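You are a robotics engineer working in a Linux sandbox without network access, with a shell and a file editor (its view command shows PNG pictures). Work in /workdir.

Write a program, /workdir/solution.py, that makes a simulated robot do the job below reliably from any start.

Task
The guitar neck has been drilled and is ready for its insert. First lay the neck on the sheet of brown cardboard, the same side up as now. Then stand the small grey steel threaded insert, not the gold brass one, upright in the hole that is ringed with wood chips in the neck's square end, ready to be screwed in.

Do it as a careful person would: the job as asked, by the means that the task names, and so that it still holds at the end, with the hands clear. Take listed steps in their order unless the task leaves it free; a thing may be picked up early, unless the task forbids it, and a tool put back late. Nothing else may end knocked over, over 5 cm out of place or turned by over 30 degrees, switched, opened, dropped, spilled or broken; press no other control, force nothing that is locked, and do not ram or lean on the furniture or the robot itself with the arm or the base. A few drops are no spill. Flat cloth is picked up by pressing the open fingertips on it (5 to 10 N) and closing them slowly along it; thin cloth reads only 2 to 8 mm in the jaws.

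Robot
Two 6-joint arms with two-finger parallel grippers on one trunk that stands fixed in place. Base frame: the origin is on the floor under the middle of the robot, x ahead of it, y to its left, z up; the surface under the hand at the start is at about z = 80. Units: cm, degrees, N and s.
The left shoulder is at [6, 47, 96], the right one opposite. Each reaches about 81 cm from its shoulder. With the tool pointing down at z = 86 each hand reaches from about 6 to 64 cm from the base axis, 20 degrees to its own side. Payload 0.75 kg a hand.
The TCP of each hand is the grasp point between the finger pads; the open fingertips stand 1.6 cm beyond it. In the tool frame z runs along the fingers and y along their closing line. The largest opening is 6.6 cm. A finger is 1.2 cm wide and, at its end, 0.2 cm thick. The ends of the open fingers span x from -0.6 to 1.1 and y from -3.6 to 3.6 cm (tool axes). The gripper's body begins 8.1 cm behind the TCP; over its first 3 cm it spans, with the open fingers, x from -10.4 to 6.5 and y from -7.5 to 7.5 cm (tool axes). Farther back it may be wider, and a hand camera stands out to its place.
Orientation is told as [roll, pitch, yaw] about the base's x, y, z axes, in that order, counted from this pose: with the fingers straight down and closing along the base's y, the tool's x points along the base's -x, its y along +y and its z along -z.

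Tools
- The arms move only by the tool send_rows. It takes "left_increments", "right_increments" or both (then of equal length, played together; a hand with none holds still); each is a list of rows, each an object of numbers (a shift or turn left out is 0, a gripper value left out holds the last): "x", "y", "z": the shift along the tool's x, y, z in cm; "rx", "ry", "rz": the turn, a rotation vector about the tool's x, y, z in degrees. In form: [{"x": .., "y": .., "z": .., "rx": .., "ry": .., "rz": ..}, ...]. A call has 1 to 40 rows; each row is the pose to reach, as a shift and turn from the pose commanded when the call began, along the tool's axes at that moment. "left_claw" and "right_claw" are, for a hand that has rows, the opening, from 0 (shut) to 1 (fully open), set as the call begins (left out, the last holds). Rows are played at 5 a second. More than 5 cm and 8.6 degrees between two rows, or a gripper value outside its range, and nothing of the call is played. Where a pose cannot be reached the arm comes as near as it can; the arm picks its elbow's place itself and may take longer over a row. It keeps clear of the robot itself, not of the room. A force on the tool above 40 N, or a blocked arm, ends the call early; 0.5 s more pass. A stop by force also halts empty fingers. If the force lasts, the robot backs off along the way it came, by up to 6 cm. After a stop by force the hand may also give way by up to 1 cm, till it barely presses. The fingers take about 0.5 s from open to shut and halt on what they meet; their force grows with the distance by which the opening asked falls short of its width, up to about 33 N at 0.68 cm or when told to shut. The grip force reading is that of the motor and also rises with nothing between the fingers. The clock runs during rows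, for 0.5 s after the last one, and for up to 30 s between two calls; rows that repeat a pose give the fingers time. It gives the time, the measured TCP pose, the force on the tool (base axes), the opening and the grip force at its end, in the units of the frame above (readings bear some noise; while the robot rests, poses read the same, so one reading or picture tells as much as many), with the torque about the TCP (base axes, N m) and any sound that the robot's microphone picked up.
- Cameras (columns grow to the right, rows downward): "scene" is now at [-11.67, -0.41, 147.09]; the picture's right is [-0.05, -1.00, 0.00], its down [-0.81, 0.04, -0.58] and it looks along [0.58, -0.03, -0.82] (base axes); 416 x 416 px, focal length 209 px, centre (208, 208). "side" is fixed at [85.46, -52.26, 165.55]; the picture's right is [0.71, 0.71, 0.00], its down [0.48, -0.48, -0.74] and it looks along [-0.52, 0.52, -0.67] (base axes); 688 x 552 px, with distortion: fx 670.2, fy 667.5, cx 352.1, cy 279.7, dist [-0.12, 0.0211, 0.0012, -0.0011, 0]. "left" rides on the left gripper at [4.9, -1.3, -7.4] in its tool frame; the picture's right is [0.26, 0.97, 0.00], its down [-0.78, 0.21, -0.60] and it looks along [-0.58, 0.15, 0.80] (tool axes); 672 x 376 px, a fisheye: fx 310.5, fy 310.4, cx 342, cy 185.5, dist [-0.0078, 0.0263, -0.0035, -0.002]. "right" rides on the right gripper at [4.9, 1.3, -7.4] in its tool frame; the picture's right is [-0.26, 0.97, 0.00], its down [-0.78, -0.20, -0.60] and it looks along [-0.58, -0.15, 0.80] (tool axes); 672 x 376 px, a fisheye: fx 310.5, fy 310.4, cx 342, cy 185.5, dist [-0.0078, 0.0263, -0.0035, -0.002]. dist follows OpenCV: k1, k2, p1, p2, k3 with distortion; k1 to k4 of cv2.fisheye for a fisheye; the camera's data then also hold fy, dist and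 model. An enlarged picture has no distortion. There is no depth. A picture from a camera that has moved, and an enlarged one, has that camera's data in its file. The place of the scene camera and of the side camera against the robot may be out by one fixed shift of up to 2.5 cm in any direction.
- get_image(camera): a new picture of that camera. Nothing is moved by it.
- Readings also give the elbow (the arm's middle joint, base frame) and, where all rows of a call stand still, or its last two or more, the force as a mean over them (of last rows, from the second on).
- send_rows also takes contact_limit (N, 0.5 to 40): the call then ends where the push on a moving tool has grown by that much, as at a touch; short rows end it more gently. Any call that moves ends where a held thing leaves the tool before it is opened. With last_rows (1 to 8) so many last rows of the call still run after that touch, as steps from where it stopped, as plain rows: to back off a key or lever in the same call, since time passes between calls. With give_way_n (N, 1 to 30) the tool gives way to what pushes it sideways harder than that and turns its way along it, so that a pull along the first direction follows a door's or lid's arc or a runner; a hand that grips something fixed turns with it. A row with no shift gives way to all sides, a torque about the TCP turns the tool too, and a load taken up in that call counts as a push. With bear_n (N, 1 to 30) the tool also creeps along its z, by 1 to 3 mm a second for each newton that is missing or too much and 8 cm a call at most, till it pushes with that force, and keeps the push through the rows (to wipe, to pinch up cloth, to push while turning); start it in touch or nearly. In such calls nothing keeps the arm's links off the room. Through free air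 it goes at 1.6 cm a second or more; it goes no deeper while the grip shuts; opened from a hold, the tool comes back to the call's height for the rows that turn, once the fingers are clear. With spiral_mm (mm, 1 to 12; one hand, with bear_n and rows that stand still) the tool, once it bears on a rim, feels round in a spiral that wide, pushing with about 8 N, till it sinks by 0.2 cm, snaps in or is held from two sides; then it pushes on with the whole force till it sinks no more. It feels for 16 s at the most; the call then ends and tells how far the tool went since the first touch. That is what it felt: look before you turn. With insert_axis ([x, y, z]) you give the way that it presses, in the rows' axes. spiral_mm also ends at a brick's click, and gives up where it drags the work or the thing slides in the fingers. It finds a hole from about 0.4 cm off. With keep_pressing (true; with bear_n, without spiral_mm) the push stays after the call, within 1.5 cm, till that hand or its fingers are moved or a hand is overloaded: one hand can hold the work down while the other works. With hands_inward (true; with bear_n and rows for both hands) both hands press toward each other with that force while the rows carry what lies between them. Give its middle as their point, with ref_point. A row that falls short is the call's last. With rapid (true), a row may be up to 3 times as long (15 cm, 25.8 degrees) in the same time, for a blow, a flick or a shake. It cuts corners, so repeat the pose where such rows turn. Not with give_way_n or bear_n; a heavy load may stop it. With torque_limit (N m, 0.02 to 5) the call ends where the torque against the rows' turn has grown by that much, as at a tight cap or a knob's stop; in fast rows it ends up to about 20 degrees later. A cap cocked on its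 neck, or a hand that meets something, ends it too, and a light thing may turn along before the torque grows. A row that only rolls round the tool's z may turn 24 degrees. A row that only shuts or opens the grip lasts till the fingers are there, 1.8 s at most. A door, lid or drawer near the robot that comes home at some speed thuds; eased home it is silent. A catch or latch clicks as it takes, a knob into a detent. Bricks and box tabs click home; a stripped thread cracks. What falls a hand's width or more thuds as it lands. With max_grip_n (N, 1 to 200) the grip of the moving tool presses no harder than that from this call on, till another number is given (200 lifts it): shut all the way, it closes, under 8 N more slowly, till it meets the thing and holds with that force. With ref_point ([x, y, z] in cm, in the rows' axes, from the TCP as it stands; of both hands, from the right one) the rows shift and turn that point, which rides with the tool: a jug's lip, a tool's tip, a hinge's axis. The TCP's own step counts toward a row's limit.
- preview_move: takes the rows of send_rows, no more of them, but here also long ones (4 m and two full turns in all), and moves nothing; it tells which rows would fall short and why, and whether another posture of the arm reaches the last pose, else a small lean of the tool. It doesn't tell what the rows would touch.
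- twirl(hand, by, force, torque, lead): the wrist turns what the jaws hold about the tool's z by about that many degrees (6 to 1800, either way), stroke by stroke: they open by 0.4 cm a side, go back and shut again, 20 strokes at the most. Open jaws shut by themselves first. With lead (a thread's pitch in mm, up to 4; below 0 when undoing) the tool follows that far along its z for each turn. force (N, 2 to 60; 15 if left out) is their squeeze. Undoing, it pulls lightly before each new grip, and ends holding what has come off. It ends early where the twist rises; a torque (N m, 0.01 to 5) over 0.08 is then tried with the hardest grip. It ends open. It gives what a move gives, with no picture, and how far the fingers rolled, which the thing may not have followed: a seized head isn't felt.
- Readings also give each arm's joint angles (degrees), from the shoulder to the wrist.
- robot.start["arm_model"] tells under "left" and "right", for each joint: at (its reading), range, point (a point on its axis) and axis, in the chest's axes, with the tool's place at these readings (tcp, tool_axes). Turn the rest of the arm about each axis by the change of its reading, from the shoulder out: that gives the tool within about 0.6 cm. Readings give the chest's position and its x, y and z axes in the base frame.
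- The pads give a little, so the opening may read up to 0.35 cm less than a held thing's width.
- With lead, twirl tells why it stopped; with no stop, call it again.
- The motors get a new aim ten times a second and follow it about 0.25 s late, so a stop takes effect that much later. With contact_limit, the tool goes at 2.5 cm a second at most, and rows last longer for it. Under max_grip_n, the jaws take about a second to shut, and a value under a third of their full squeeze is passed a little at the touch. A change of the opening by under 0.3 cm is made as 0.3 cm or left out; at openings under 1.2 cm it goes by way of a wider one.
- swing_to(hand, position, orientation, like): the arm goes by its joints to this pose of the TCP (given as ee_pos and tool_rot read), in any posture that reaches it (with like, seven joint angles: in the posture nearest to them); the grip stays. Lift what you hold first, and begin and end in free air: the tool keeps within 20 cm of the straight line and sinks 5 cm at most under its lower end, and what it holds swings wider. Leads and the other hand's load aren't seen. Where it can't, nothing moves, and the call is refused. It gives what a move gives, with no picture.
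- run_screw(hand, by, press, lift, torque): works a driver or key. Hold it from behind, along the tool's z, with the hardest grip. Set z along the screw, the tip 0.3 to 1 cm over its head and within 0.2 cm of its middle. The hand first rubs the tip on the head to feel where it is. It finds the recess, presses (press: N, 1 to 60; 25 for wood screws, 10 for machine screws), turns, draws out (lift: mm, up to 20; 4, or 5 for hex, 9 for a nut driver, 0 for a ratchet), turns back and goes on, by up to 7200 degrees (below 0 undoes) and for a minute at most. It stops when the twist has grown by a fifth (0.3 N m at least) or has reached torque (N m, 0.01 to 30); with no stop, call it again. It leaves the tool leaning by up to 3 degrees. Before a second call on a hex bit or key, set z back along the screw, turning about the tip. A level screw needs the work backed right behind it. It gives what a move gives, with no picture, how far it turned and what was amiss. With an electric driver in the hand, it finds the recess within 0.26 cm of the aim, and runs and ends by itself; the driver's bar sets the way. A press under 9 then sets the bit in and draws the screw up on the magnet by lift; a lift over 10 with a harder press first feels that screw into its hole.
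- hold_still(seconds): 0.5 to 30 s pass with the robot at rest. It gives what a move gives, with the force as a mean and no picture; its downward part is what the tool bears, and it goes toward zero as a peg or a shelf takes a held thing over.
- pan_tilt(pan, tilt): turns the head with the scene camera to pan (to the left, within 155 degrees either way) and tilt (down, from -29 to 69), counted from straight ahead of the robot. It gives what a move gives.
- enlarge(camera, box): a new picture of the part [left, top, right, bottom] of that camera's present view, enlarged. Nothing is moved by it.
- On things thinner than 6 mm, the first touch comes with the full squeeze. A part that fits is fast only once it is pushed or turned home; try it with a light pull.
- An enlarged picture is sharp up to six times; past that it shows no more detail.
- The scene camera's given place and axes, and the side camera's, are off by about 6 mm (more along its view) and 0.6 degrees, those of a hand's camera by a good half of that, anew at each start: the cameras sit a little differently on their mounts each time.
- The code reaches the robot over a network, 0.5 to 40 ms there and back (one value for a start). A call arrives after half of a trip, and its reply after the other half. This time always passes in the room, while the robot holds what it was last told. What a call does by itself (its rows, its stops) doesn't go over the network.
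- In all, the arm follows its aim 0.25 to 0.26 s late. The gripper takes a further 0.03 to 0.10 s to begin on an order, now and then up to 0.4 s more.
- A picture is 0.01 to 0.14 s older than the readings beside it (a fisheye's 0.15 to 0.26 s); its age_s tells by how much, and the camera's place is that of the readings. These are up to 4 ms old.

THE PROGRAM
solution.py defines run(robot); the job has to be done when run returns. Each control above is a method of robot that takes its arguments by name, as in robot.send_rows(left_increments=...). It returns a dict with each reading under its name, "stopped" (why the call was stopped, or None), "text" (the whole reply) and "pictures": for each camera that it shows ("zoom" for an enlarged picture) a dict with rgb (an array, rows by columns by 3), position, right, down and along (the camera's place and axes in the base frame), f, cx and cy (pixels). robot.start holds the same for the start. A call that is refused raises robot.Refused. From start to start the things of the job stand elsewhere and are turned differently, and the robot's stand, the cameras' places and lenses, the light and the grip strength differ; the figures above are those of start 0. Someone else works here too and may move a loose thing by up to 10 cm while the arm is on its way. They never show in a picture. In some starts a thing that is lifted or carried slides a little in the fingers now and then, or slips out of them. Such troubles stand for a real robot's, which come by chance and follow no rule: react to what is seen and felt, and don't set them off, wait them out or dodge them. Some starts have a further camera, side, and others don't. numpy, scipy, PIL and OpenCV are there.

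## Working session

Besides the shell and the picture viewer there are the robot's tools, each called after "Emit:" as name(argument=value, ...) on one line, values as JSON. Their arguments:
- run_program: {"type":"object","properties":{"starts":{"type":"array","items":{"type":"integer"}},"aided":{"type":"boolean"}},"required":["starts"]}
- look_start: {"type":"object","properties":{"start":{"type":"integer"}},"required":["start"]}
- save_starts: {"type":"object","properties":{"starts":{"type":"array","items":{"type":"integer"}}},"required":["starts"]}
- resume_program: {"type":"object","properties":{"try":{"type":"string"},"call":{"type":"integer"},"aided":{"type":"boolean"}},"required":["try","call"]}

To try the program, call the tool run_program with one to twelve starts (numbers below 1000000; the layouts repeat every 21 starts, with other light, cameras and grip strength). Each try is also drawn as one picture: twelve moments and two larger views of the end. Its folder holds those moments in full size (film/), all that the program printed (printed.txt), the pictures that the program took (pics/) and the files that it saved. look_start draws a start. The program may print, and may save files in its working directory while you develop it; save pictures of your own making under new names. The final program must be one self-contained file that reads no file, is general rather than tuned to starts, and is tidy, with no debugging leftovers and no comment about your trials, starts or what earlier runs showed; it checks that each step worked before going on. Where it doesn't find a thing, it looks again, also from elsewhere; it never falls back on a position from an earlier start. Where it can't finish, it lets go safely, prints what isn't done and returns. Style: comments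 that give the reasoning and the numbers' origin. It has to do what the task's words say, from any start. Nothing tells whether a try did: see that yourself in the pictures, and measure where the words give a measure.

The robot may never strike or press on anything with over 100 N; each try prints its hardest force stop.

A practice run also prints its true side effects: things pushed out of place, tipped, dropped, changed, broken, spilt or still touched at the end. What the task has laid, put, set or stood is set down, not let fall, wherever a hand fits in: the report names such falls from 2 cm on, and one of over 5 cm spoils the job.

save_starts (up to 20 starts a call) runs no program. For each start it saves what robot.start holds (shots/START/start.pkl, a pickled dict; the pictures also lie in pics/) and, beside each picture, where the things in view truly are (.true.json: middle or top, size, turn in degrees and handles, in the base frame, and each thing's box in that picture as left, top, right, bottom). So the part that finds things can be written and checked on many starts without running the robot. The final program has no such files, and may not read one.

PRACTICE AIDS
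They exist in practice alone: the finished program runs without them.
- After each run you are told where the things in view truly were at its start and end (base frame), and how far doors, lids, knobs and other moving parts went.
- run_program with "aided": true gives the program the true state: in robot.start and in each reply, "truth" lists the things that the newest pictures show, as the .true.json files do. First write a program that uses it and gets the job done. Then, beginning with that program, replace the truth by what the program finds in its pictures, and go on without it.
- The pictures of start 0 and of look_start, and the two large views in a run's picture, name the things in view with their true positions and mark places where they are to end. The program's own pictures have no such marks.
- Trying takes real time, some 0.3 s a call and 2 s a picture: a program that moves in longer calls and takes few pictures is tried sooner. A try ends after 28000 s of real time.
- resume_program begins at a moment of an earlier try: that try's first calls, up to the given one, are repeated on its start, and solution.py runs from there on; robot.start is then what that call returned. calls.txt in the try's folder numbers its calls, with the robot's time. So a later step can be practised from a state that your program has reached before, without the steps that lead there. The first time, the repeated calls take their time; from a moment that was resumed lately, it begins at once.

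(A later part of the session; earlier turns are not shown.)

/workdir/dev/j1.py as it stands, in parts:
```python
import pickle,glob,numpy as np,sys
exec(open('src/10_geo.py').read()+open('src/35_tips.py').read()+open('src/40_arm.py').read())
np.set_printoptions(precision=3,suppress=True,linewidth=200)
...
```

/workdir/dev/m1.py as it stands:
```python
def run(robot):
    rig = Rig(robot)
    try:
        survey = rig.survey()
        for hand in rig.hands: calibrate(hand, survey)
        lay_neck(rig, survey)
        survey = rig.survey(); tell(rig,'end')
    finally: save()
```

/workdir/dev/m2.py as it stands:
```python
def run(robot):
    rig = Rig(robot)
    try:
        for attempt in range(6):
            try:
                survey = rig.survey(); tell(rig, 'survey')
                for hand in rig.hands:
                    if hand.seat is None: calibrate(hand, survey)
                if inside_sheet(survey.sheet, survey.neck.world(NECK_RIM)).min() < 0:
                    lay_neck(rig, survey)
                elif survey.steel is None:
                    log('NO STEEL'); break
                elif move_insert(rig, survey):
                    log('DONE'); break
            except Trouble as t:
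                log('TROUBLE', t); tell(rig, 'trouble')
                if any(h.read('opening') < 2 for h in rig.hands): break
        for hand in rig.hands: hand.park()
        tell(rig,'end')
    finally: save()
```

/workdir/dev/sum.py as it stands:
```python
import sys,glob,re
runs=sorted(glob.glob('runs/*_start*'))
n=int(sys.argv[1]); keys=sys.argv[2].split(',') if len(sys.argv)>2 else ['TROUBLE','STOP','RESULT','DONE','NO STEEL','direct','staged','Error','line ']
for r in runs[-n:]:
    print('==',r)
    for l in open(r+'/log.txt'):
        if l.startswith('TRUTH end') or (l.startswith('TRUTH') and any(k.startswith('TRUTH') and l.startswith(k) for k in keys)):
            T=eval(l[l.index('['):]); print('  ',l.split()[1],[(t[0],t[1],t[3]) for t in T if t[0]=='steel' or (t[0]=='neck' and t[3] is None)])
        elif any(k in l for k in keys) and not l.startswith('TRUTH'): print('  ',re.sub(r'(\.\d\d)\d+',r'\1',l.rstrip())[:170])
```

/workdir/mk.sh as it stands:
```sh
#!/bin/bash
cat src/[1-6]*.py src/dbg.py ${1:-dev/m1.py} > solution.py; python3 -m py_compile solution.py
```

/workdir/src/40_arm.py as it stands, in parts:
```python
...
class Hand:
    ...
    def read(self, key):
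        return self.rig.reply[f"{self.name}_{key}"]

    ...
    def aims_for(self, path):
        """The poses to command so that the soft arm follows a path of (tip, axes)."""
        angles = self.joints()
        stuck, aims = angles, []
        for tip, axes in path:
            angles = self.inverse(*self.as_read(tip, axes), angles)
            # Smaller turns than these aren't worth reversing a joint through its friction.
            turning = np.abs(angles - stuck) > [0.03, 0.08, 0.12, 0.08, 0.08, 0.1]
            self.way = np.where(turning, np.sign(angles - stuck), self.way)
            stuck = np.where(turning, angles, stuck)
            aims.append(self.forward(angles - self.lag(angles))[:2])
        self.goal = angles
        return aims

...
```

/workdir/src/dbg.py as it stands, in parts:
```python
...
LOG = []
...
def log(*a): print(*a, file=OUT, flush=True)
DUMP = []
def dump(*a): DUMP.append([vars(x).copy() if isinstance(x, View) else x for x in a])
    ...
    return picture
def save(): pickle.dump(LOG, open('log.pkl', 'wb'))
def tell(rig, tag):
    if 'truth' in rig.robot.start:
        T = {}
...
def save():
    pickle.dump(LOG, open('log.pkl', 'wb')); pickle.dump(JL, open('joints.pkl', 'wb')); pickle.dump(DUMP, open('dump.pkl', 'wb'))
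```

Emit:
run_program(starts=[0,1,2,5,7,8,9,10,11,13], aided=true)

```text
start 0: the program crashed; ended at 17 s after 16 calls; force stops 0; side effects: none; picture: runs/025_start0/film.png
truly, at the start (base frame, cm): guitar neck middle [26.2, -9.5, 81.3], turned -92.0 degrees; cardboard sheet middle [58.2, 0.2, 80.2], turned 88.0 degrees; steel threaded insert middle [49.0, -8.6, 81.0], turned 88.0 degrees; neck heel hole top [27.3, 16.8, 80.9], turned -92.0 degrees; brass threaded insert middle [49.2, 1.4, 81.0], turned 88.0 degrees
truly, at the end (base frame, cm): guitar neck middle [26.2, -9.5, 81.3], turned -92.0 degrees; cardboard sheet middle [58.2, 0.2, 80.2], turned 88.0 degrees; steel threaded insert middle [49.0, -8.6, 81.0], turned 88.0 degrees; neck heel hole top [27.3, 16.8, 80.9], turned -92.0 degrees; brass threaded insert middle [49.2, 1.4, 81.0], turned 88.0 degrees; plywood board middle [62.6, -55.1, 97.8], turned -90.0 degrees; grip mat middle [63.5, -56.5, 97.2], its own corners [[50.2, -36.0, 97.2], [50.2, -76.1, 97.2], [71.0, -77.4, 97.2], [80.0, -36.0, 97.2]], 100% lying open; drill chuck middle [65.0, -55.0, 118.1], turned to 0.0 degrees (shut 0.0, open 360.0); drill press table middle [64.5, -55.6, 95.4], slid to 0.0 (shut 0.0, open 4.0); quill lock lever middle [63.9, -47.5, 128.0], turned to 70.0 degrees (shut 0.0, open 70.0); drill quill middle [65.0, -55.0, 128.9], slid to 0.0 (shut 0.0, open 6.0); right bench drawer middle [42.2, -13.0, 67.8], slid to 0.0 (shut 0.0, open 34.0); pencil middle [84.5, 30.0, 80.4], turned -90.0 degrees
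truly, parts that move: vise jaw slides from 0 (shut) to 90 (open) mm: 80 at the start, 80 to 80 on the way, 80 at the end; drill chuck turns from 0 (shut) to 360 (open) degrees: 0 at the start, 0 to 0 on the way, 0 at the end; drill press table slides from 0 (shut) to 40 (open) mm: 0 at the start, 0 to 0 on the way, 0 at the end; quill lock lever turns from 0 (shut) to 70 (open) degrees: 70 at the start, 70 to 70 on the way, 70 at the end; drill quill slides from 0 (shut) to 60 (open) mm: 0 at the start, 0 to 0 on the way, 0 at the end; right bench drawer slides from 0 (shut) to 340 (open) mm: 0 at the start, 0 to 0 on the way, 0 at the end
Traceback (most recent call last):
  File "solution.py", line 1282, in run
    if hand.seat is None: calibrate(hand, survey)
                          ~~~~~~~~~^^^^^^^^^^^^^^
  File "solution.py", line 911, in calibrate
    hand.move(at_height(spot, SHEET_Z + height), leaning(toward, 0), step=4)
    ~~~~~~~~~^^^^^^^^^^^^^^^^^^^^^^^^^^^^^^^^^^^^^^^^^^^^^^^^^^^^^^^^^^^^^^^
  File "solution.py", line 648, in move
    self.rig.move({self: (tip, self.axes if axes is None else axes)}, step)
    ~~~~~~~~~~~~~^^^^^^^^^^^^^^^^^^^^^^^^^^^^^^^^^^^^^^^^^^^^^^^^^^^^^^^^^^
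  File "solution.py", line 800, in move
    self.follow({hand: [between(*leg, (i + 1) / count) for i in range(count)]
    ~~~~~~~~~~~^^^^^^^^^^^^^^^^^^^^^^^^^^^^^^^^^^^^^^^^^^^^^^^^^^^^^^^^^^^^^^
  File "solution.py", line 776, in follow
    for hand, path in paths.items(): joint_log(hand, _b[hand], len(path), False)
                                     ~~~~~~~~~^^^^^^^^^^^^^^^^^^^^^^^^^^^^^^^^^^
  File "solution.py", line 1272, in joint_log
    JL.append(dict(h=hand.name, q0=before[0], way0=before[1], c0=before[2], q=hand.joints(), goal=hand.goal, way=hand.way.copy(), c=hand.inverse(*hand.aim, hand.joints()), n=n, learn=learn, op=hand.read('opening'), tip=hand.tip(), trim=hand.trim.copy()))
                                                                                                                                                                                                                                            ^^^^^^^^^
AttributeError: 'Hand' object has no attribute 'trim'

start 1: the program crashed; ended at 16 s after 16 calls; force stops 0; side effects: none; picture: runs/025_start1/film.png
truly, at the start (base frame, cm): guitar neck middle [36.5, -13.4, 81.3], turned -90.0 degrees; cardboard sheet middle [62.2, 8.5, 80.2], turned 91.0 degrees; steel threaded insert middle [53.4, -0.7, 81.0], turned 91.0 degrees; neck heel hole top [36.5, 13.0, 80.9], turned -90.0 degrees; brass threaded insert middle [53.2, 9.3, 81.0], turned 91.0 degrees; right bench drawer middle [47.2, -8.0, 67.8], slid to 0.0 (shut 0.0, open 34.0)
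truly, at the end (base frame, cm): guitar neck middle [36.5, -13.4, 81.3], turned -90.0 degrees; cardboard sheet middle [62.2, 8.5, 80.2], turned 91.0 degrees; steel threaded insert middle [53.4, -0.7, 81.0], turned 91.0 degrees; neck heel hole top [36.5, 13.0, 80.9], turned -90.0 degrees; brass threaded insert middle [53.2, 9.3, 81.0], turned 91.0 degrees; left bench drawer middle [47.2, 50.0, 67.8], slid to 0.0 (shut 0.0, open 34.0); drill press switch middle [61.6, -49.3, 133.2], turned to -25.0 degrees (shut -25.0, open 25.0); plywood board middle [67.6, -50.1, 97.8], turned -90.0 degrees; grip mat middle [68.5, -51.5, 97.2], its own corners [[55.2, -31.0, 97.2], [55.2, -71.1, 97.2], [76.0, -72.4, 97.2], [85.0, -31.0, 97.2]], 100% lying open; black neck bolt middle [40.0, 70.0, 83.6], turned -90.0 degrees; drill chuck middle [70.0, -50.0, 118.1], turned to 0.0 degrees (shut 0.0, open 360.0); pencil middle [89.5, 35.0, 80.4], turned -90.0 degrees; mahogany trial block middle [40.0, 70.0, 81.4], turned -90.0 degrees; drill press table middle [69.5, -50.7, 95.4], slid to 0.0 (shut 0.0, open 4.0)
truly, parts that move: right bench drawer slides from 0 (shut) to 340 (open) mm: 0 at the start, 0 to 0 on the way, 0 at the end; drill press switch turns from -25 (shut) to 25 (open) degrees: -25 at the start, -25 to -25 on the way, -25 at the end; drill chuck turns from 0 (shut) to 360 (open) degrees: 0 at the start, 0 to 0 on the way, 0 at the end; drill press table slides from 0 (shut) to 40 (open) mm: 0 at the start, 0 to 0 on the way, 0 at the end; left bench drawer slides from 0 (shut) to 340 (open) mm: 0 at the start, 0 to 0 on the way, 0 at the end
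Traceback (most recent call last):
  File "solution.py", line 1282, in run
    if hand.seat is None: calibrate(hand, survey)
                          ~~~~~~~~~^^^^^^^^^^^^^^
  File "solution.py", line 911, in calibrate
    hand.move(at_height(spot, SHEET_Z + height), leaning(toward, 0), step=4)
    ~~~~~~~~~^^^^^^^^^^^^^^^^^^^^^^^^^^^^^^^^^^^^^^^^^^^^^^^^^^^^^^^^^^^^^^^
  File "solution.py", line 648, in move
    self.rig.move({self: (tip, self.axes if axes is None else axes)}, step)
    ~~~~~~~~~~~~~^^^^^^^^^^^^^^^^^^^^^^^^^^^^^^^^^^^^^^^^^^^^^^^^^^^^^^^^^^
  File "solution.py", line 800, in move
    self.follow({hand: [between(*leg, (i + 1) / count) for i in range(count)]
    ~~~~~~~~~~~^^^^^^^^^^^^^^^^^^^^^^^^^^^^^^^^^^^^^^^^^^^^^^^^^^^^^^^^^^^^^^
  File "solution.py", line 776, in follow
    for hand, path in paths.items(): joint_log(hand, _b[hand], len(path), False)
                                     ~~~~~~~~~^^^^^^^^^^^^^^^^^^^^^^^^^^^^^^^^^^
  File "solution.py", line 1272, in joint_log
    JL.append(dict(h=hand.name, q0=before[0], way0=before[1], c0=before[2], q=hand.joints(), goal=hand.goal, way=hand.way.copy(), c=hand.inverse(*hand.aim, hand.joints()), n=n, learn=learn, op=hand.read('opening'), tip=hand.tip(), trim=hand.trim.copy()))
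                                                                                                                                                                                                                                            ^^^^^^^^^
AttributeError: 'Hand' object has no attribute 'trim'

start 2: the program crashed; ended at 16 s after 16 calls; force stops 0; side effects: none; picture: runs/025_start2/film.png
truly, at the start (base frame, cm): guitar neck middle [23.9, 39.6, 81.3], turned 89.0 degrees; cardboard sheet middle [55.6, 5.2, 80.2], turned 92.0 degrees; steel threaded insert middle [46.9, -4.1, 81.0], turned 92.0 degrees; neck heel hole top [23.7, 13.3, 80.9], turned 89.0 degrees; brass threaded insert middle [46.6, 5.9, 81.0], turned 92.0 degrees; black neck bolt middle [35.0, 65.0, 83.6], turned -90.0 degrees; mahogany trial block middle [35.0, 65.0, 81.4], turned -90.0 degrees; long hex key middle [48.3, 70.0, 81.0], turned -90.0 degrees
truly, at the end (base frame, cm): guitar neck middle [23.9, 39.6, 81.3], turned 89.0 degrees; cardboard sheet middle [55.6, 5.2, 80.2], turned 92.0 degrees; steel threaded insert middle [46.9, -4.1, 81.0], turned 92.0 degrees; neck heel hole top [23.7, 13.3, 80.9], turned 89.0 degrees; brass threaded insert middle [46.6, 5.9, 81.0], turned 92.0 degrees; plywood board middle [62.6, -55.1, 97.8], turned -90.0 degrees; drill press switch middle [56.6, -54.3, 133.2], turned to -25.0 degrees (shut -25.0, open 25.0); grip mat middle [63.5, -56.5, 97.2], its own corners [[50.2, -36.0, 97.2], [50.2, -76.1, 97.2], [71.0, -77.4, 97.2], [80.0, -36.0, 97.2]], 100% lying open; drill chuck middle [65.0, -55.0, 118.1], turned to 0.0 degrees (shut 0.0, open 360.0); drill press table middle [64.5, -55.6, 95.4], slid to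 0.0 (shut 0.0, open 4.0); quill lock lever middle [63.9, -47.5, 128.0], turned to 70.0 degrees (shut 0.0, open 70.0); black neck bolt middle [35.0, 65.0, 83.6], turned -90.0 degrees; drill quill middle [65.0, -55.0, 128.9], slid to 0.0 (shut 0.0, open 6.0); mahogany trial block middle [35.0, 65.0, 81.4], turned -90.0 degrees
truly, parts that move: vise jaw slides from 0 (shut) to 90 (open) mm: 80 at the start, 80 to 80 on the way, 80 at the end; drill press switch turns from -25 (shut) to 25 (open) degrees: -25 at the start, -25 to -25 on the way, -25 at the end; drill chuck turns from 0 (shut) to 360 (open) degrees: 0 at the start, 0 to 0 on the way, 0 at the end; drill press table slides from 0 (shut) to 40 (open) mm: 0 at the start, 0 to 0 on the way, 0 at the end; quill lock lever turns from 0 (shut) to 70 (open) degrees: 70 at the start, 70 to 70 on the way, 70 at the end; drill quill slides from 0 (shut) to 60 (open) mm: 0 at the start, 0 to 0 on the way, 0 at the end
Traceback (most recent call last):
  File "solution.py", line 1282, in run
    if hand.seat is None: calibrate(hand, survey)
                          ~~~~~~~~~^^^^^^^^^^^^^^
  File "solution.py", line 911, in calibrate
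    hand.move(at_height(spot, SHEET_Z + height), leaning(toward, 0), step=4)
    ~~~~~~~~~^^^^^^^^^^^^^^^^^^^^^^^^^^^^^^^^^^^^^^^^^^^^^^^^^^^^^^^^^^^^^^^
  File "solution.py", line 648, in move
    self.rig.move({self: (tip, self.axes if axes is None else axes)}, step)
    ~~~~~~~~~~~~~^^^^^^^^^^^^^^^^^^^^^^^^^^^^^^^^^^^^^^^^^^^^^^^^^^^^^^^^^^
  File "solution.py", line 800, in move
    self.follow({hand: [between(*leg, (i + 1) / count) for i in range(count)]
    ~~~~~~~~~~~^^^^^^^^^^^^^^^^^^^^^^^^^^^^^^^^^^^^^^^^^^^^^^^^^^^^^^^^^^^^^^
  File "solution.py", line 776, in follow
    for hand, path in paths.items(): joint_log(hand, _b[hand], len(path), False)
                                     ~~~~~~~~~^^^^^^^^^^^^^^^^^^^^^^^^^^^^^^^^^^
  File "solution.py", line 1272, in joint_log
    JL.append(dict(h=hand.name, q0=before[0], way0=before[1], c0=before[2], q=hand.joints(), goal=hand.goal, way=hand.way.copy(), c=hand.inverse(*hand.aim, hand.joints()), n=n, learn=learn, op=hand.read('opening'), tip=hand.tip(), trim=hand.trim.copy()))
                                                                                                                                                                                                                                            ^^^^^^^^^
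AttributeError: 'Hand' object has no attribute 'trim'

start 5: the program crashed; ended at 17 s after 16 calls; force stops 0; side effects: none; picture: runs/025_start5/film.png
truly, at the start (base frame, cm): guitar neck middle [31.5, 32.0, 81.3], turned 89.0 degrees; cardboard sheet middle [62.3, 5.9, 80.2], turned 96.0 degrees; steel threaded insert middle [54.3, -4.0, 81.0], turned 96.0 degrees; neck heel hole top [31.0, 5.7, 80.9], turned 89.0 degrees; brass threaded insert middle [53.2, 5.9, 81.0], turned 96.0 degrees; right bench drawer middle [47.2, -13.0, 67.8], slid to 0.0 (shut 0.0, open 34.0)
truly, at the end (base frame, cm): guitar neck middle [31.5, 32.0, 81.3], turned 89.0 degrees; cardboard sheet middle [62.3, 5.9, 80.2], turned 96.0 degrees; steel threaded insert middle [54.3, -4.0, 81.0], turned 96.0 degrees; neck heel hole top [31.0, 5.7, 80.9], turned 89.0 degrees; brass threaded insert middle [53.2, 5.9, 81.0], turned 96.0 degrees; left bench drawer middle [47.2, 45.0, 67.8], slid to 0.0 (shut 0.0, open 34.0); drill press switch middle [61.6, -54.3, 133.2], turned to -25.0 degrees (shut -25.0, open 25.0); black neck bolt middle [40.0, 65.0, 83.6], turned -90.0 degrees; plywood board middle [67.6, -55.1, 97.8], turned -90.0 degrees; mahogany trial block middle [40.0, 65.0, 81.4], turned -90.0 degrees; grip mat middle [68.5, -56.5, 97.2], its own corners [[55.2, -36.0, 97.2], [55.2, -76.1, 97.2], [76.0, -77.4, 97.2], [85.0, -36.0, 97.2]], 100% lying open; drill chuck middle [70.0, -55.0, 118.1], turned to 0.0 degrees (shut 0.0, open 360.0)
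truly, parts that move: right bench drawer slides from 0 (shut) to 340 (open) mm: 0 at the start, 0 to 0 on the way, 0 at the end; vise jaw slides from 0 (shut) to 90 (open) mm: 80 at the start, 80 to 80 on the way, 80 at the end; vise handle turns from 0 (shut) to 8100 (open) degrees: 7200 at the start, 7200 to 7200 on the way, 7200 at the end; drill press switch turns from -25 (shut) to 25 (open) degrees: -25 at the start, -25 to -25 on the way, -25 at the end; drill chuck turns from 0 (shut) to 360 (open) degrees: 0 at the start, 0 to 0 on the way, 0 at the end; left bench drawer slides from 0 (shut) to 340 (open) mm: 0 at the start, 0 to 0 on the way, 0 at the end
Traceback (most recent call last):
  File "solution.py", line 1282, in run
    if hand.seat is None: calibrate(hand, survey)
                          ~~~~~~~~~^^^^^^^^^^^^^^
  File "solution.py", line 911, in calibrate
    hand.move(at_height(spot, SHEET_Z + height), leaning(toward, 0), step=4)
    ~~~~~~~~~^^^^^^^^^^^^^^^^^^^^^^^^^^^^^^^^^^^^^^^^^^^^^^^^^^^^^^^^^^^^^^^
  File "solution.py", line 648, in move
    self.rig.move({self: (tip, self.axes if axes is None else axes)}, step)
    ~~~~~~~~~~~~~^^^^^^^^^^^^^^^^^^^^^^^^^^^^^^^^^^^^^^^^^^^^^^^^^^^^^^^^^^
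  File "solution.py", line 800, in move
    self.follow({hand: [between(*leg, (i + 1) / count) for i in range(count)]
    ~~~~~~~~~~~^^^^^^^^^^^^^^^^^^^^^^^^^^^^^^^^^^^^^^^^^^^^^^^^^^^^^^^^^^^^^^
  File "solution.py", line 776, in follow
    for hand, path in paths.items(): joint_log(hand, _b[hand], len(path), False)
                                     ~~~~~~~~~^^^^^^^^^^^^^^^^^^^^^^^^^^^^^^^^^^
  File "solution.py", line 1272, in joint_log
    JL.append(dict(h=hand.name, q0=before[0], way0=before[1], c0=before[2], q=hand.joints(), goal=hand.goal, way=hand.way.copy(), c=hand.inverse(*hand.aim, hand.joints()), n=n, learn=learn, op=hand.read('opening'), tip=hand.tip(), trim=hand.trim.copy()))
                                                                                                                                                                                                                                            ^^^^^^^^^
AttributeError: 'Hand' object has no attribute 'trim'

start 7: the program crashed; ended at 16 s after 16 calls; force stops 0; side effects: none; picture: runs/025_start7/film.png
truly, at the start (base frame, cm): guitar neck middle [28.5, -12.5, 81.3], turned -91.0 degrees; cardboard sheet middle [55.9, 11.5, 80.2], turned -86.0 degrees; steel threaded insert middle [64.3, 21.1, 81.0], turned -86.0 degrees; neck heel hole top [28.8, 13.9, 80.9], turned -91.0 degrees; brass threaded insert middle [64.9, 11.1, 81.0], turned -86.0 degrees; black neck bolt middle [35.0, 70.0, 83.6], turned -90.0 degrees; mahogany trial block middle [35.0, 70.0, 81.4], turned -90.0 degrees
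truly, at the end (base frame, cm): guitar neck middle [28.5, -12.5, 81.3], turned -91.0 degrees; cardboard sheet middle [55.9, 11.5, 80.2], turned -86.0 degrees; steel threaded insert middle [64.3, 21.1, 81.0], turned -86.0 degrees; neck heel hole top [28.8, 13.9, 80.9], turned -91.0 degrees; brass threaded insert middle [64.9, 11.1, 81.0], turned -86.0 degrees; plywood board middle [62.6, -50.1, 97.8], turned -90.0 degrees; drill press switch middle [56.6, -49.3, 133.2], turned to -25.0 degrees (shut -25.0, open 25.0); grip mat middle [63.5, -51.5, 97.2], its own corners [[50.2, -31.0, 97.2], [50.2, -71.1, 97.2], [71.0, -72.4, 97.2], [80.0, -31.0, 97.2]], 100% lying open; drill chuck middle [65.0, -50.0, 118.1], turned to 0.0 degrees (shut 0.0, open 360.0); drill press table middle [64.5, -50.6, 95.4], slid to 0.0 (shut 0.0, open 4.0); black neck bolt middle [35.0, 70.0, 83.6], turned -90.0 degrees; quill lock lever middle [63.9, -42.5, 128.0], turned to 70.0 degrees (shut 0.0, open 70.0); mahogany trial block middle [35.0, 70.0, 81.4], turned -90.0 degrees; drill quill middle [65.0, -50.0, 128.9], slid to 0.0 (shut 0.0, open 6.0)
truly, parts that move: drill press switch turns from -25 (shut) to 25 (open) degrees: -25 at the start, -25 to -25 on the way, -25 at the end; drill chuck turns from 0 (shut) to 360 (open) degrees: 0 at the start, 0 to 0 on the way, 0 at the end; drill press table slides from 0 (shut) to 40 (open) mm: 0 at the start, 0 to 0 on the way, 0 at the end; quill lock lever turns from 0 (shut) to 70 (open) degrees: 70 at the start, 70 to 70 on the way, 70 at the end; drill quill slides from 0 (shut) to 60 (open) mm: 0 at the start, 0 to 0 on the way, 0 at the end; left bench drawer slides from 0 (shut) to 340 (open) mm: 0 at the start, 0 to 0 on the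 way, 0 at the end
Traceback (most recent call last):
  File "solution.py", line 1282, in run
    if hand.seat is None: calibrate(hand, survey)
                          ~~~~~~~~~^^^^^^^^^^^^^^
  File "solution.py", line 911, in calibrate
    hand.move(at_height(spot, SHEET_Z + height), leaning(toward, 0), step=4)
    ~~~~~~~~~^^^^^^^^^^^^^^^^^^^^^^^^^^^^^^^^^^^^^^^^^^^^^^^^^^^^^^^^^^^^^^^
  File "solution.py", line 648, in move
    self.rig.move({self: (tip, self.axes if axes is None else axes)}, step)
    ~~~~~~~~~~~~~^^^^^^^^^^^^^^^^^^^^^^^^^^^^^^^^^^^^^^^^^^^^^^^^^^^^^^^^^^
  File "solution.py", line 800, in move
    self.follow({hand: [between(*leg, (i + 1) / count) for i in range(count)]
    ~~~~~~~~~~~^^^^^^^^^^^^^^^^^^^^^^^^^^^^^^^^^^^^^^^^^^^^^^^^^^^^^^^^^^^^^^
  File "solution.py", line 776, in follow
    for hand, path in paths.items(): joint_log(hand, _b[hand], len(path), False)
                                     ~~~~~~~~~^^^^^^^^^^^^^^^^^^^^^^^^^^^^^^^^^^
  File "solution.py", line 1272, in joint_log
    JL.append(dict(h=hand.name, q0=before[0], way0=before[1], c0=before[2], q=hand.joints(), goal=hand.goal, way=hand.way.copy(), c=hand.inverse(*hand.aim, hand.joints()), n=n, learn=learn, op=hand.read('opening'), tip=hand.tip(), trim=hand.trim.copy()))
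                                                                                                                                                                                                                                            ^^^^^^^^^
AttributeError: 'Hand' object has no attribute 'trim'

start 8: the program crashed; ended at 16 s after 16 calls; force stops 0; side effects: none; picture: runs/025_start8/film.png
truly, at the start (base frame, cm): guitar neck middle [30.6, -7.5, 81.3], turned -91.0 degrees; cardboard sheet middle [54.0, 8.0, 80.2], turned -90.0 degrees; steel threaded insert middle [63.0, 17.0, 81.0], turned -90.0 degrees; neck heel hole top [31.2, 18.8, 80.9], turned -91.0 degrees; brass threaded insert middle [63.0, 7.0, 81.0], turned -90.0 degrees; right bench drawer middle [42.2, -13.0, 67.8], slid to 0.0 (shut 0.0, open 34.0); left bench drawer middle [42.2, 45.0, 67.8], slid to 0.0 (shut 0.0, open 34.0)
truly, at the end (base frame, cm): guitar neck middle [30.6, -7.5, 81.3], turned -91.0 degrees; cardboard sheet middle [54.0, 8.0, 80.2], turned -90.0 degrees; steel threaded insert middle [63.0, 17.0, 81.0], turned -90.0 degrees; neck heel hole top [31.2, 18.8, 80.9], turned -91.0 degrees; black neck bolt middle [35.0, 65.0, 83.6], turned -90.0 degrees; brass threaded insert middle [63.0, 7.0, 81.0], turned -90.0 degrees; plywood board middle [62.6, -55.1, 97.8], turned -90.0 degrees; drill press switch middle [56.6, -54.3, 133.2], turned to -25.0 degrees (shut -25.0, open 25.0); mahogany trial block middle [35.0, 65.0, 81.4], turned -90.0 degrees; grip mat middle [63.5, -56.5, 97.2], its own corners [[50.2, -36.0, 97.2], [50.2, -76.1, 97.2], [71.0, -77.4, 97.2], [80.0, -36.0, 97.2]], 100% lying open; drill chuck middle [65.0, -55.0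, 118.1], turned to 0.0 degrees (shut 0.0, open 360.0); drill press table middle [64.5, -55.6, 95.4], slid to 0.0 (shut 0.0, open 4.0); quill lock lever middle [63.9, -47.5, 128.0], turned to 70.0 degrees (shut 0.0, open 70.0); drill quill middle [65.0, -55.0, 128.9], slid to 0.0 (shut 0.0, open 6.0); long hex key middle [48.3, 70.0, 81.0], turned -90.0 degrees
truly, parts that move: right bench drawer slides from 0 (shut) to 340 (open) mm: 0 at the start, 0 to 0 on the way, 0 at the end; left bench drawer slides from 0 (shut) to 340 (open) mm: 0 at the start, 0 to 0 on the way, 0 at the end; vise jaw slides from 0 (shut) to 90 (open) mm: 80 at the start, 80 to 80 on the way, 80 at the end; drill press switch turns from -25 (shut) to 25 (open) degrees: -25 at the start, -25 to -25 on the way, -25 at the end; drill chuck turns from 0 (shut) to 360 (open) degrees: 0 at the start, 0 to 0 on the way, 0 at the end; drill press table slides from 0 (shut) to 40 (open) mm: 0 at the start, 0 to 0 on the way, 0 at the end; quill lock lever turns from 0 (shut) to 70 (open) degrees: 70 at the start, 70 to 70 on the way, 70 at the end; drill quill slides from 0 (shut) to 60 (open) mm: 0 at the start, 0 to 0 on the way, 0 at the end
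Traceback (most recent call last):
  File "solution.py", line 1282, in run
    if hand.seat is None: calibrate(hand, survey)
                          ~~~~~~~~~^^^^^^^^^^^^^^
  File "solution.py", line 911, in calibrate
    hand.move(at_height(spot, SHEET_Z + height), leaning(toward, 0), step=4)
    ~~~~~~~~~^^^^^^^^^^^^^^^^^^^^^^^^^^^^^^^^^^^^^^^^^^^^^^^^^^^^^^^^^^^^^^^
  File "solution.py", line 648, in move
    self.rig.move({self: (tip, self.axes if axes is None else axes)}, step)
    ~~~~~~~~~~~~~^^^^^^^^^^^^^^^^^^^^^^^^^^^^^^^^^^^^^^^^^^^^^^^^^^^^^^^^^^
  File "solution.py", line 800, in move
    self.follow({hand: [between(*leg, (i + 1) / count) for i in range(count)]
    ~~~~~~~~~~~^^^^^^^^^^^^^^^^^^^^^^^^^^^^^^^^^^^^^^^^^^^^^^^^^^^^^^^^^^^^^^
  File "solution.py", line 776, in follow
    for hand, path in paths.items(): joint_log(hand, _b[hand], len(path), False)
                                     ~~~~~~~~~^^^^^^^^^^^^^^^^^^^^^^^^^^^^^^^^^^
  File "solution.py", line 1272, in joint_log
    JL.append(dict(h=hand.name, q0=before[0], way0=before[1], c0=before[2], q=hand.joints(), goal=hand.goal, way=hand.way.copy(), c=hand.inverse(*hand.aim, hand.joints()), n=n, learn=learn, op=hand.read('opening'), tip=hand.tip(), trim=hand.trim.copy()))
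                                                                                                                                                                                                                                            ^^^^^^^^^
AttributeError: 'Hand' object has no attribute 'trim'

start 9: the program crashed; ended at 16 s after 16 calls; force stops 0; side effects: none; picture: runs/025_start9/film.png
truly, at the start (base frame, cm): guitar neck middle [26.6, -19.5, 81.3], turned -97.0 degrees; cardboard sheet middle [54.0, 8.0, 80.2], turned -90.0 degrees; steel threaded insert middle [63.0, 17.0, 81.0], turned -90.0 degrees; neck heel hole top [29.9, 6.6, 80.9], turned -97.0 degrees; brass threaded insert middle [63.0, 7.0, 81.0], turned -90.0 degrees
truly, at the end (base frame, cm): guitar neck middle [26.6, -19.5, 81.3], turned -97.0 degrees; cardboard sheet middle [54.0, 8.0, 80.2], turned -90.0 degrees; steel threaded insert middle [63.0, 17.0, 81.0], turned -90.0 degrees; neck heel hole top [29.9, 6.6, 80.9], turned -97.0 degrees; black neck bolt middle [35.0, 65.0, 83.6], turned -90.0 degrees; brass threaded insert middle [63.0, 7.0, 81.0], turned -90.0 degrees; mahogany trial block middle [35.0, 65.0, 81.4], turned -90.0 degrees; plywood board middle [62.6, -55.1, 97.8], turned -90.0 degrees; drill press switch middle [56.7, -54.3, 133.2], turned to -25.0 degrees (shut -25.0, open 25.0); grip mat middle [63.5, -56.5, 97.2], its own corners [[50.2, -36.0, 97.2], [50.2, -76.1, 97.2], [71.0, -77.3, 97.2], [80.0, -36.0, 97.2]], 100% lying open; drill chuck middle [65.0, -55.0, 118.1], turned to 0.0 degrees (shut 0.0, open 360.0); drill press table middle [64.5, -55.6, 95.4], slid to 0.0 (shut 0.0, open 4.0); quill lock lever middle [63.9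, -47.4, 128.0], turned to 70.0 degrees (shut 0.0, open 70.0); long hex key middle [48.3, 70.0, 81.0], turned -90.0 degrees; drill quill middle [65.0, -55.0, 128.9], slid to 0.0 (shut 0.0, open 6.0)
truly, parts that move: drill press switch turns from -25 (shut) to 25 (open) degrees: -25 at the start, -25 to -25 on the way, -25 at the end; drill chuck turns from 0 (shut) to 360 (open) degrees: 0 at the start, 0 to 0 on the way, 0 at the end; drill press table slides from 0 (shut) to 40 (open) mm: 0 at the start, 0 to 0 on the way, 0 at the end; quill lock lever turns from 0 (shut) to 70 (open) degrees: 70 at the start, 70 to 70 on the way, 70 at the end; drill quill slides from 0 (shut) to 60 (open) mm: 0 at the start, 0 to 0 on the way, 0 at the end
Traceback (most recent call last):
  File "solution.py", line 1282, in run
    if hand.seat is None: calibrate(hand, survey)
                          ~~~~~~~~~^^^^^^^^^^^^^^
  File "solution.py", line 911, in calibrate
    hand.move(at_height(spot, SHEET_Z + height), leaning(toward, 0), step=4)
    ~~~~~~~~~^^^^^^^^^^^^^^^^^^^^^^^^^^^^^^^^^^^^^^^^^^^^^^^^^^^^^^^^^^^^^^^
  File "solution.py", line 648, in move
    self.rig.move({self: (tip, self.axes if axes is None else axes)}, step)
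    ~~~~~~~~~~~~~^^^^^^^^^^^^^^^^^^^^^^^^^^^^^^^^^^^^^^^^^^^^^^^^^^^^^^^^^^
  File "solution.py", line 800, in move
    self.follow({hand: [between(*leg, (i + 1) / count) for i in range(count)]
    ~~~~~~~~~~~^^^^^^^^^^^^^^^^^^^^^^^^^^^^^^^^^^^^^^^^^^^^^^^^^^^^^^^^^^^^^^
  File "solution.py", line 776, in follow
    for hand, path in paths.items(): joint_log(hand, _b[hand], len(path), False)
                                     ~~~~~~~~~^^^^^^^^^^^^^^^^^^^^^^^^^^^^^^^^^^
  File "solution.py", line 1272, in joint_log
    JL.append(dict(h=hand.name, q0=before[0], way0=before[1], c0=before[2], q=hand.joints(), goal=hand.goal, way=hand.way.copy(), c=hand.inverse(*hand.aim, hand.joints()), n=n, learn=learn, op=hand.read('opening'), tip=hand.tip(), trim=hand.trim.copy()))
                                                                                                                                                                                                                                            ^^^^^^^^^
AttributeError: 'Hand' object has no attribute 'trim'

start 10: the program crashed; ended at 16 s after 16 calls; force stops 0; side effects: none; picture: runs/025_start10/film.png
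truly, at the start (base frame, cm): guitar neck middle [31.5, -23.4, 81.3], turned -90.0 degrees; cardboard sheet middle [58.3, 0.8, 80.2], turned -96.0 degrees; steel threaded insert middle [68.2, 8.8, 81.0], turned -96.0 degrees; neck heel hole top [31.5, 3.0, 80.9], turned -90.0 degrees; brass threaded insert middle [67.2, -1.1, 81.0], turned -96.0 degrees
truly, at the end (base frame, cm): guitar neck middle [31.5, -23.4, 81.3], turned -90.0 degrees; cardboard sheet middle [58.3, 0.8, 80.2], turned -96.0 degrees; steel threaded insert middle [68.2, 8.8, 81.0], turned -96.0 degrees; neck heel hole top [31.5, 3.0, 80.9], turned -90.0 degrees; brass threaded insert middle [67.2, -1.1, 81.0], turned -96.0 degrees; plywood board middle [62.6, -60.1, 97.8], turned -90.0 degrees; drill press switch middle [56.6, -59.3, 133.2], turned to -25.0 degrees (shut -25.0, open 25.0); grip mat middle [63.5, -61.5, 97.2], its own corners [[50.2, -41.0, 97.2], [50.2, -81.1, 97.2], [71.0, -82.4, 97.2], [80.0, -41.0, 97.2]], 100% lying open; drill chuck middle [65.0, -60.0, 118.1], turned to 0.0 degrees (shut 0.0, open 360.0); black neck bolt middle [35.0, 60.0, 83.6], turned -90.0 degrees; quill lock lever middle [63.9, -52.5, 128.0], turned to 70.0 degrees (shut 0.0, open 70.0); pencil middle [84.5, 25.0, 80.4], turned -90.0 degrees; drill press table middle [64.5, -60.6, 95.4], slid to 0.0 (shut 0.0, open 4.0); mahogany trial block middle [35.0, 60.0, 81.4], turned -90.0 degrees; drill quill middle [65.0, -60.0, 128.9], slid to 0.0 (shut 0.0, open 6.0)
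truly, parts that move: vise jaw slides from 0 (shut) to 90 (open) mm: 80 at the start, 80 to 80 on the way, 80 at the end; drill press switch turns from -25 (shut) to 25 (open) degrees: -25 at the start, -25 to -25 on the way, -25 at the end; drill chuck turns from 0 (shut) to 360 (open) degrees: 0 at the start, 0 to 0 on the way, 0 at the end; quill lock lever turns from 0 (shut) to 70 (open) degrees: 70 at the start, 70 to 70 on the way, 70 at the end; drill press table slides from 0 (shut) to 40 (open) mm: 0 at the start, 0 to 0 on the way, 0 at the end; drill quill slides from 0 (shut) to 60 (open) mm: 0 at the start, 0 to 0 on the way, 0 at the end; vise handle turns from 0 (shut) to 8100 (open) degrees: 7200 at the start, 7200 to 7200 on the way, 7200 at the end
Traceback (most recent call last):
  File "solution.py", line 1282, in run
    if hand.seat is None: calibrate(hand, survey)
                          ~~~~~~~~~^^^^^^^^^^^^^^
  File "solution.py", line 911, in calibrate
    hand.move(at_height(spot, SHEET_Z + height), leaning(toward, 0), step=4)
    ~~~~~~~~~^^^^^^^^^^^^^^^^^^^^^^^^^^^^^^^^^^^^^^^^^^^^^^^^^^^^^^^^^^^^^^^
  File "solution.py", line 648, in move
    self.rig.move({self: (tip, self.axes if axes is None else axes)}, step)
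    ~~~~~~~~~~~~~^^^^^^^^^^^^^^^^^^^^^^^^^^^^^^^^^^^^^^^^^^^^^^^^^^^^^^^^^^
  File "solution.py", line 800, in move
    self.follow({hand: [between(*leg, (i + 1) / count) for i in range(count)]
    ~~~~~~~~~~~^^^^^^^^^^^^^^^^^^^^^^^^^^^^^^^^^^^^^^^^^^^^^^^^^^^^^^^^^^^^^^
  File "solution.py", line 776, in follow
    for hand, path in paths.items(): joint_log(hand, _b[hand], len(path), False)
                                     ~~~~~~~~~^^^^^^^^^^^^^^^^^^^^^^^^^^^^^^^^^^
  File "solution.py", line 1272, in joint_log
    JL.append(dict(h=hand.name, q0=before[0], way0=before[1], c0=before[2], q=hand.joints(), goal=hand.goal, way=hand.way.copy(), c=hand.inverse(*hand.aim, hand.joints()), n=n, learn=learn, op=hand.read('opening'), tip=hand.tip(), trim=hand.trim.copy()))
                                                                                                                                                                                                                                            ^^^^^^^^^
AttributeError: 'Hand' object has no attribute 'trim'

start 11: the program crashed; ended at 16 s after 16 calls; force stops 0; side effects: none; picture: runs/025_start11/film.png
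truly, at the start (base frame, cm): guitar neck middle [24.1, -24.3, 81.3], turned -87.0 degrees; cardboard sheet middle [57.0, -4.4, 80.2], turned -93.0 degrees; steel threaded insert middle [66.4, 4.1, 81.0], turned -93.0 degrees; neck heel hole top [22.6, 2.0, 80.9], turned -87.0 degrees; brass threaded insert middle [65.9, -5.8, 81.0], turned -93.0 degrees; plywood board middle [62.6, -60.1, 97.8], turned -90.0 degrees; quill lock lever middle [63.9, -52.4, 128.0], turned to 70.0 degrees (shut 0.0, open 70.0); grip mat middle [63.5, -61.5, 97.2], its own corners [[50.2, -41.0, 97.2], [50.2, -81.1, 97.2], [71.0, -82.3, 97.2], [80.0, -41.0, 97.2]], 100% lying open; drill press table middle [64.5, -60.6, 95.4], slid to 0.0 (shut 0.0, open 4.0); drill chuck middle [65.0, -60.0, 118.1], turned to 0.0 degrees (shut 0.0, open 360.0)
truly, at the end (base frame, cm): guitar neck middle [24.1, -24.3, 81.3], turned -87.0 degrees; cardboard sheet middle [57.0, -4.4, 80.2], turned -93.0 degrees; steel threaded insert middle [66.4, 4.1, 81.0], turned -93.0 degrees; neck heel hole top [22.6, 2.0, 80.9], turned -87.0 degrees; brass threaded insert middle [65.9, -5.8, 81.0], turned -93.0 degrees; plywood board middle [62.6, -60.1, 97.8], turned -90.0 degrees; drill press switch middle [56.7, -59.3, 133.2], turned to -25.0 degrees (shut -25.0, open 25.0); grip mat middle [63.5, -61.5, 97.2], its own corners [[50.2, -41.0, 97.2], [50.2, -81.1, 97.2], [71.0, -82.3, 97.2], [80.0, -41.0, 97.2]], 100% lying open; drill chuck middle [65.0, -60.0, 118.1], turned to 0.0 degrees (shut 0.0, open 360.0); quill lock lever middle [63.9, -52.4, 128.0], turned to 70.0 degrees (shut 0.0, open 70.0); drill press table middle [64.5, -60.6, 95.4], slid to 0.0 (shut 0.0, open 4.0); drill quill middle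 [65.0, -60.0, 128.9], slid to 0.0 (shut 0.0, open 6.0)
truly, parts that move: quill lock lever turns from 0 (shut) to 70 (open) degrees: 70 at the start, 70 to 70 on the way, 70 at the end; drill press table slides from 0 (shut) to 40 (open) mm: 0 at the start, 0 to 0 on the way, 0 at the end; drill chuck turns from 0 (shut) to 360 (open) degrees: 0 at the start, 0 to 0 on the way, 0 at the end; drill press switch turns from -25 (shut) to 25 (open) degrees: -25 at the start, -25 to -25 on the way, -25 at the end; drill quill slides from 0 (shut) to 60 (open) mm: 0 at the start, 0 to 0 on the way, 0 at the end; vise jaw slides from 0 (shut) to 90 (open) mm: 80 at the start, 80 to 80 on the way, 80 at the end; vise handle turns from 0 (shut) to 8100 (open) degrees: 7200 at the start, 7200 to 7200 on the way, 7200 at the end
Traceback (most recent call last):
  File "solution.py", line 1282, in run
    if hand.seat is None: calibrate(hand, survey)
                          ~~~~~~~~~^^^^^^^^^^^^^^
  File "solution.py", line 911, in calibrate
    hand.move(at_height(spot, SHEET_Z + height), leaning(toward, 0), step=4)
    ~~~~~~~~~^^^^^^^^^^^^^^^^^^^^^^^^^^^^^^^^^^^^^^^^^^^^^^^^^^^^^^^^^^^^^^^
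  File "solution.py", line 648, in move
    self.rig.move({self: (tip, self.axes if axes is None else axes)}, step)
    ~~~~~~~~~~~~~^^^^^^^^^^^^^^^^^^^^^^^^^^^^^^^^^^^^^^^^^^^^^^^^^^^^^^^^^^
  File "solution.py", line 800, in move
    self.follow({hand: [between(*leg, (i + 1) / count) for i in range(count)]
    ~~~~~~~~~~~^^^^^^^^^^^^^^^^^^^^^^^^^^^^^^^^^^^^^^^^^^^^^^^^^^^^^^^^^^^^^^
  File "solution.py", line 776, in follow
    for hand, path in paths.items(): joint_log(hand, _b[hand], len(path), False)
                                     ~~~~~~~~~^^^^^^^^^^^^^^^^^^^^^^^^^^^^^^^^^^
  File "solution.py", line 1272, in joint_log
    JL.append(dict(h=hand.name, q0=before[0], way0=before[1], c0=before[2], q=hand.joints(), goal=hand.goal, way=hand.way.copy(), c=hand.inverse(*hand.aim, hand.joints()), n=n, learn=learn, op=hand.read('opening'), tip=hand.tip(), trim=hand.trim.copy()))
                                                                                                                                                                                                                                            ^^^^^^^^^
AttributeError: 'Hand' object has no attribute 'trim'

start 13: the program crashed; ended at 17 s after 16 calls; force stops 0; side effects: none; picture: runs/025_start13/film.png
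truly, at the start (base frame, cm): guitar neck middle [33.3, -24.7, 81.3], turned -93.0 degrees; cardboard sheet middle [59.5, -3.0, 80.2], turned 92.0 degrees; steel threaded insert middle [50.9, -12.4, 81.0], turned 92.0 degrees; neck heel hole top [34.5, 1.6, 80.9], turned -93.0 degrees; brass threaded insert middle [50.5, -2.4, 81.0], turned 92.0 degrees; right bench drawer middle [47.2, -18.0, 67.8], slid to 0.0 (shut 0.0, open 34.0)
truly, at the end (base frame, cm): guitar neck middle [33.3, -24.7, 81.3], turned -93.0 degrees; cardboard sheet middle [59.5, -3.0, 80.2], turned 92.0 degrees; steel threaded insert middle [50.9, -12.4, 81.0], turned 92.0 degrees; neck heel hole top [34.5, 1.6, 80.9], turned -93.0 degrees; brass threaded insert middle [50.5, -2.4, 81.0], turned 92.0 degrees; left bench drawer middle [47.2, 40.0, 67.8], slid to 0.0 (shut 0.0, open 34.0); right bench drawer middle [47.2, -18.0, 67.8], slid to 0.0 (shut 0.0, open 34.0); plywood board middle [67.6, -60.1, 97.8], turned -90.0 degrees
truly, parts that move: right bench drawer slides from 0 (shut) to 340 (open) mm: 0 at the start, 0 to 0 on the way, 0 at the end; vise jaw slides from 0 (shut) to 90 (open) mm: 80 at the start, 80 to 80 on the way, 80 at the end; vise handle turns from 0 (shut) to 8100 (open) degrees: 7200 at the start, 7200 to 7200 on the way, 7200 at the end; drill press switch turns from -25 (shut) to 25 (open) degrees: -25 at the start, -25 to -25 on the way, -25 at the end; left bench drawer slides from 0 (shut) to 340 (open) mm: 0 at the start, 0 to 0 on the way, 0 at the end
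Traceback (most recent call last):
  File "solution.py", line 1282, in run
    if hand.seat is None: calibrate(hand, survey)
                          ~~~~~~~~~^^^^^^^^^^^^^^
  File "solution.py", line 911, in calibrate
    hand.move(at_height(spot, SHEET_Z + height), leaning(toward, 0), step=4)
    ~~~~~~~~~^^^^^^^^^^^^^^^^^^^^^^^^^^^^^^^^^^^^^^^^^^^^^^^^^^^^^^^^^^^^^^^
  File "solution.py", line 648, in move
    self.rig.move({self: (tip, self.axes if axes is None else axes)}, step)
    ~~~~~~~~~~~~~^^^^^^^^^^^^^^^^^^^^^^^^^^^^^^^^^^^^^^^^^^^^^^^^^^^^^^^^^^
  File "solution.py", line 800, in move
    self.follow({hand: [between(*leg, (i + 1) / count) for i in range(count)]
    ~~~~~~~~~~~^^^^^^^^^^^^^^^^^^^^^^^^^^^^^^^^^^^^^^^^^^^^^^^^^^^^^^^^^^^^^^
  File "solution.py", line 776, in follow
    for hand, path in paths.items(): joint_log(hand, _b[hand], len(path), False)
                                     ~~~~~~~~~^^^^^^^^^^^^^^^^^^^^^^^^^^^^^^^^^^
  File "solution.py", line 1272, in joint_log
    JL.append(dict(h=hand.name, q0=before[0], way0=before[1], c0=before[2], q=hand.joints(), goal=hand.goal, way=hand.way.copy(), c=hand.inverse(*hand.aim, hand.joints()), n=n, learn=learn, op=hand.read('opening'), tip=hand.tip(), trim=hand.trim.copy()))
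                                                                                                                                                                                                                                            ^^^^^^^^^
AttributeError: 'Hand' object has no attribute 'trim'
```

```bash
cd /workdir; python3 dev/sum.py 10
```

```text
== runs/025_start0
== runs/025_start1
== runs/025_start10
== runs/025_start11
== runs/025_start13
== runs/025_start2
== runs/025_start5
== runs/025_start7
== runs/025_start8
== runs/025_start9
```

```bash
cd /workdir; python3 - <<'E'
import re
p='src/40_arm.py'; s=open(p).read()
s='\n'.join(l for l in s.split('\n') if 'joint_log' not in l and '_b = {' not in l and 'self.goal = ' not in l)
open(p,'w').write(s)
p='src/dbg.py'; s=open(p).read()
s=s[:s.index('JL = []')]+'''def save():
    pickle.dump(LOG, open('log.pkl', 'wb')); pickle.dump(DUMP, open('dump.pkl', 'wb'))
'''
open(p,'w').write(s)
p='dev/m2.py'; s=open(p).read()
s=s.replace("    finally: save()","    except Exception:\n        import traceback; log('Error', traceback.format_exc()[-700:])\n    finally: save()")
open(p,'w').write(s)
E
./mk.sh dev/m2.py
```

```text
(no output)
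```

Emit:
run_program(starts=[11], aided=true)

```text
start 11: the program ran to its end; ended at 233 s after 191 calls; force stops 0; side effects: none; picture: runs/026_start11/film.png
truly, at the start (base frame, cm): guitar neck middle [24.1, -24.3, 81.3], turned -87.0 degrees; cardboard sheet middle [57.0, -4.4, 80.2], turned -93.0 degrees; steel threaded insert middle [66.4, 4.1, 81.0], turned -93.0 degrees; neck heel hole top [22.6, 2.0, 80.9], turned -87.0 degrees; brass threaded insert middle [65.9, -5.8, 81.0], turned -93.0 degrees; plywood board middle [62.6, -60.1, 97.8], turned -90.0 degrees; quill lock lever middle [63.9, -52.4, 128.0], turned to 70.0 degrees (shut 0.0, open 70.0); grip mat middle [63.5, -61.5, 97.2], its own corners [[50.2, -41.0, 97.2], [50.2, -81.1, 97.2], [71.0, -82.3, 97.2], [80.0, -41.0, 97.2]], 100% lying open; drill press table middle [64.5, -60.6, 95.4], slid to 0.0 (shut 0.0, open 4.0); drill chuck middle [65.0, -60.0, 118.1], turned to 0.0 degrees (shut 0.0, open 360.0)
truly, at the end (base frame, cm): guitar neck middle [54.0, -6.2, 81.7], turned -95.0 degrees; cardboard sheet middle [57.0, -4.5, 80.2], turned -93.0 degrees; steel threaded insert middle [56.2, 20.0, 83.7], turned -75.0 degrees; neck heel hole top [56.2, 20.0, 81.3], turned -95.0 degrees; black neck bolt middle [35.0, 60.0, 83.6], turned -90.0 degrees; mahogany trial block middle [35.0, 60.0, 81.4], turned -90.0 degrees; long hex key middle [48.3, 65.0, 81.0], turned -90.0 degrees; vise jaw middle [20.8, 78.0, 85.8], slid to 8.0 (shut 0.0, open 9.0); drill press switch middle [56.7, -59.3, 133.2], turned to -25.0 degrees (shut -25.0, open 25.0); plywood board middle [62.6, -60.1, 97.8], turned -90.0 degrees; drill chuck middle [65.0, -60.0, 118.1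], turned to 0.0 degrees (shut 0.0, open 360.0); grip mat middle [63.5, -61.5, 97.2], its own corners [[50.2, -41.0, 97.2], [50.2, -81.1, 97.2], [71.0, -82.3, 97.2], [80.0, -41.0, 97.2]], 100% lying open; quill lock lever middle [63.9, -52.4, 128.0], turned to 70.0 degrees (shut 0.0, open 70.0); drill press table middle [64.5, -60.6, 95.4], slid to 0.0 (shut 0.0, open 4.0); vise handle middle [12.1, 78.0, 84.0], turned to 7200.0 degrees (shut 0.0, open 8100.0); drill quill middle [65.0, -60.0, 128.9], slid to 0.0 (shut 0.0, open 6.0)
truly, parts that move: quill lock lever turns from 0 (shut) to 70 (open) degrees: 70 at the start, 70 to 70 on the way, 70 at the end; drill press table slides from 0 (shut) to 40 (open) mm: 0 at the start, 0 to 0 on the way, 0 at the end; drill chuck turns from 0 (shut) to 360 (open) degrees: 0 at the start, 0 to 0 on the way, 0 at the end; drill press switch turns from -25 (shut) to 25 (open) degrees: -25 at the start, -25 to -25 on the way, -25 at the end; drill quill slides from 0 (shut) to 60 (open) mm: 0 at the start, 0 to 0 on the way, 0 at the end; vise jaw slides from 0 (shut) to 90 (open) mm: 80 at the start, 80 to 80 on the way, 80 at the end; vise handle turns from 0 (shut) to 8100 (open) degrees: 7200 at the start, 7200 to 7200 on the way, 7200 at the end; right bench drawer slides from 0 (shut) to 340 (open) mm: 0 at the start, 0 to 0 on the way, 0 at the end
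```

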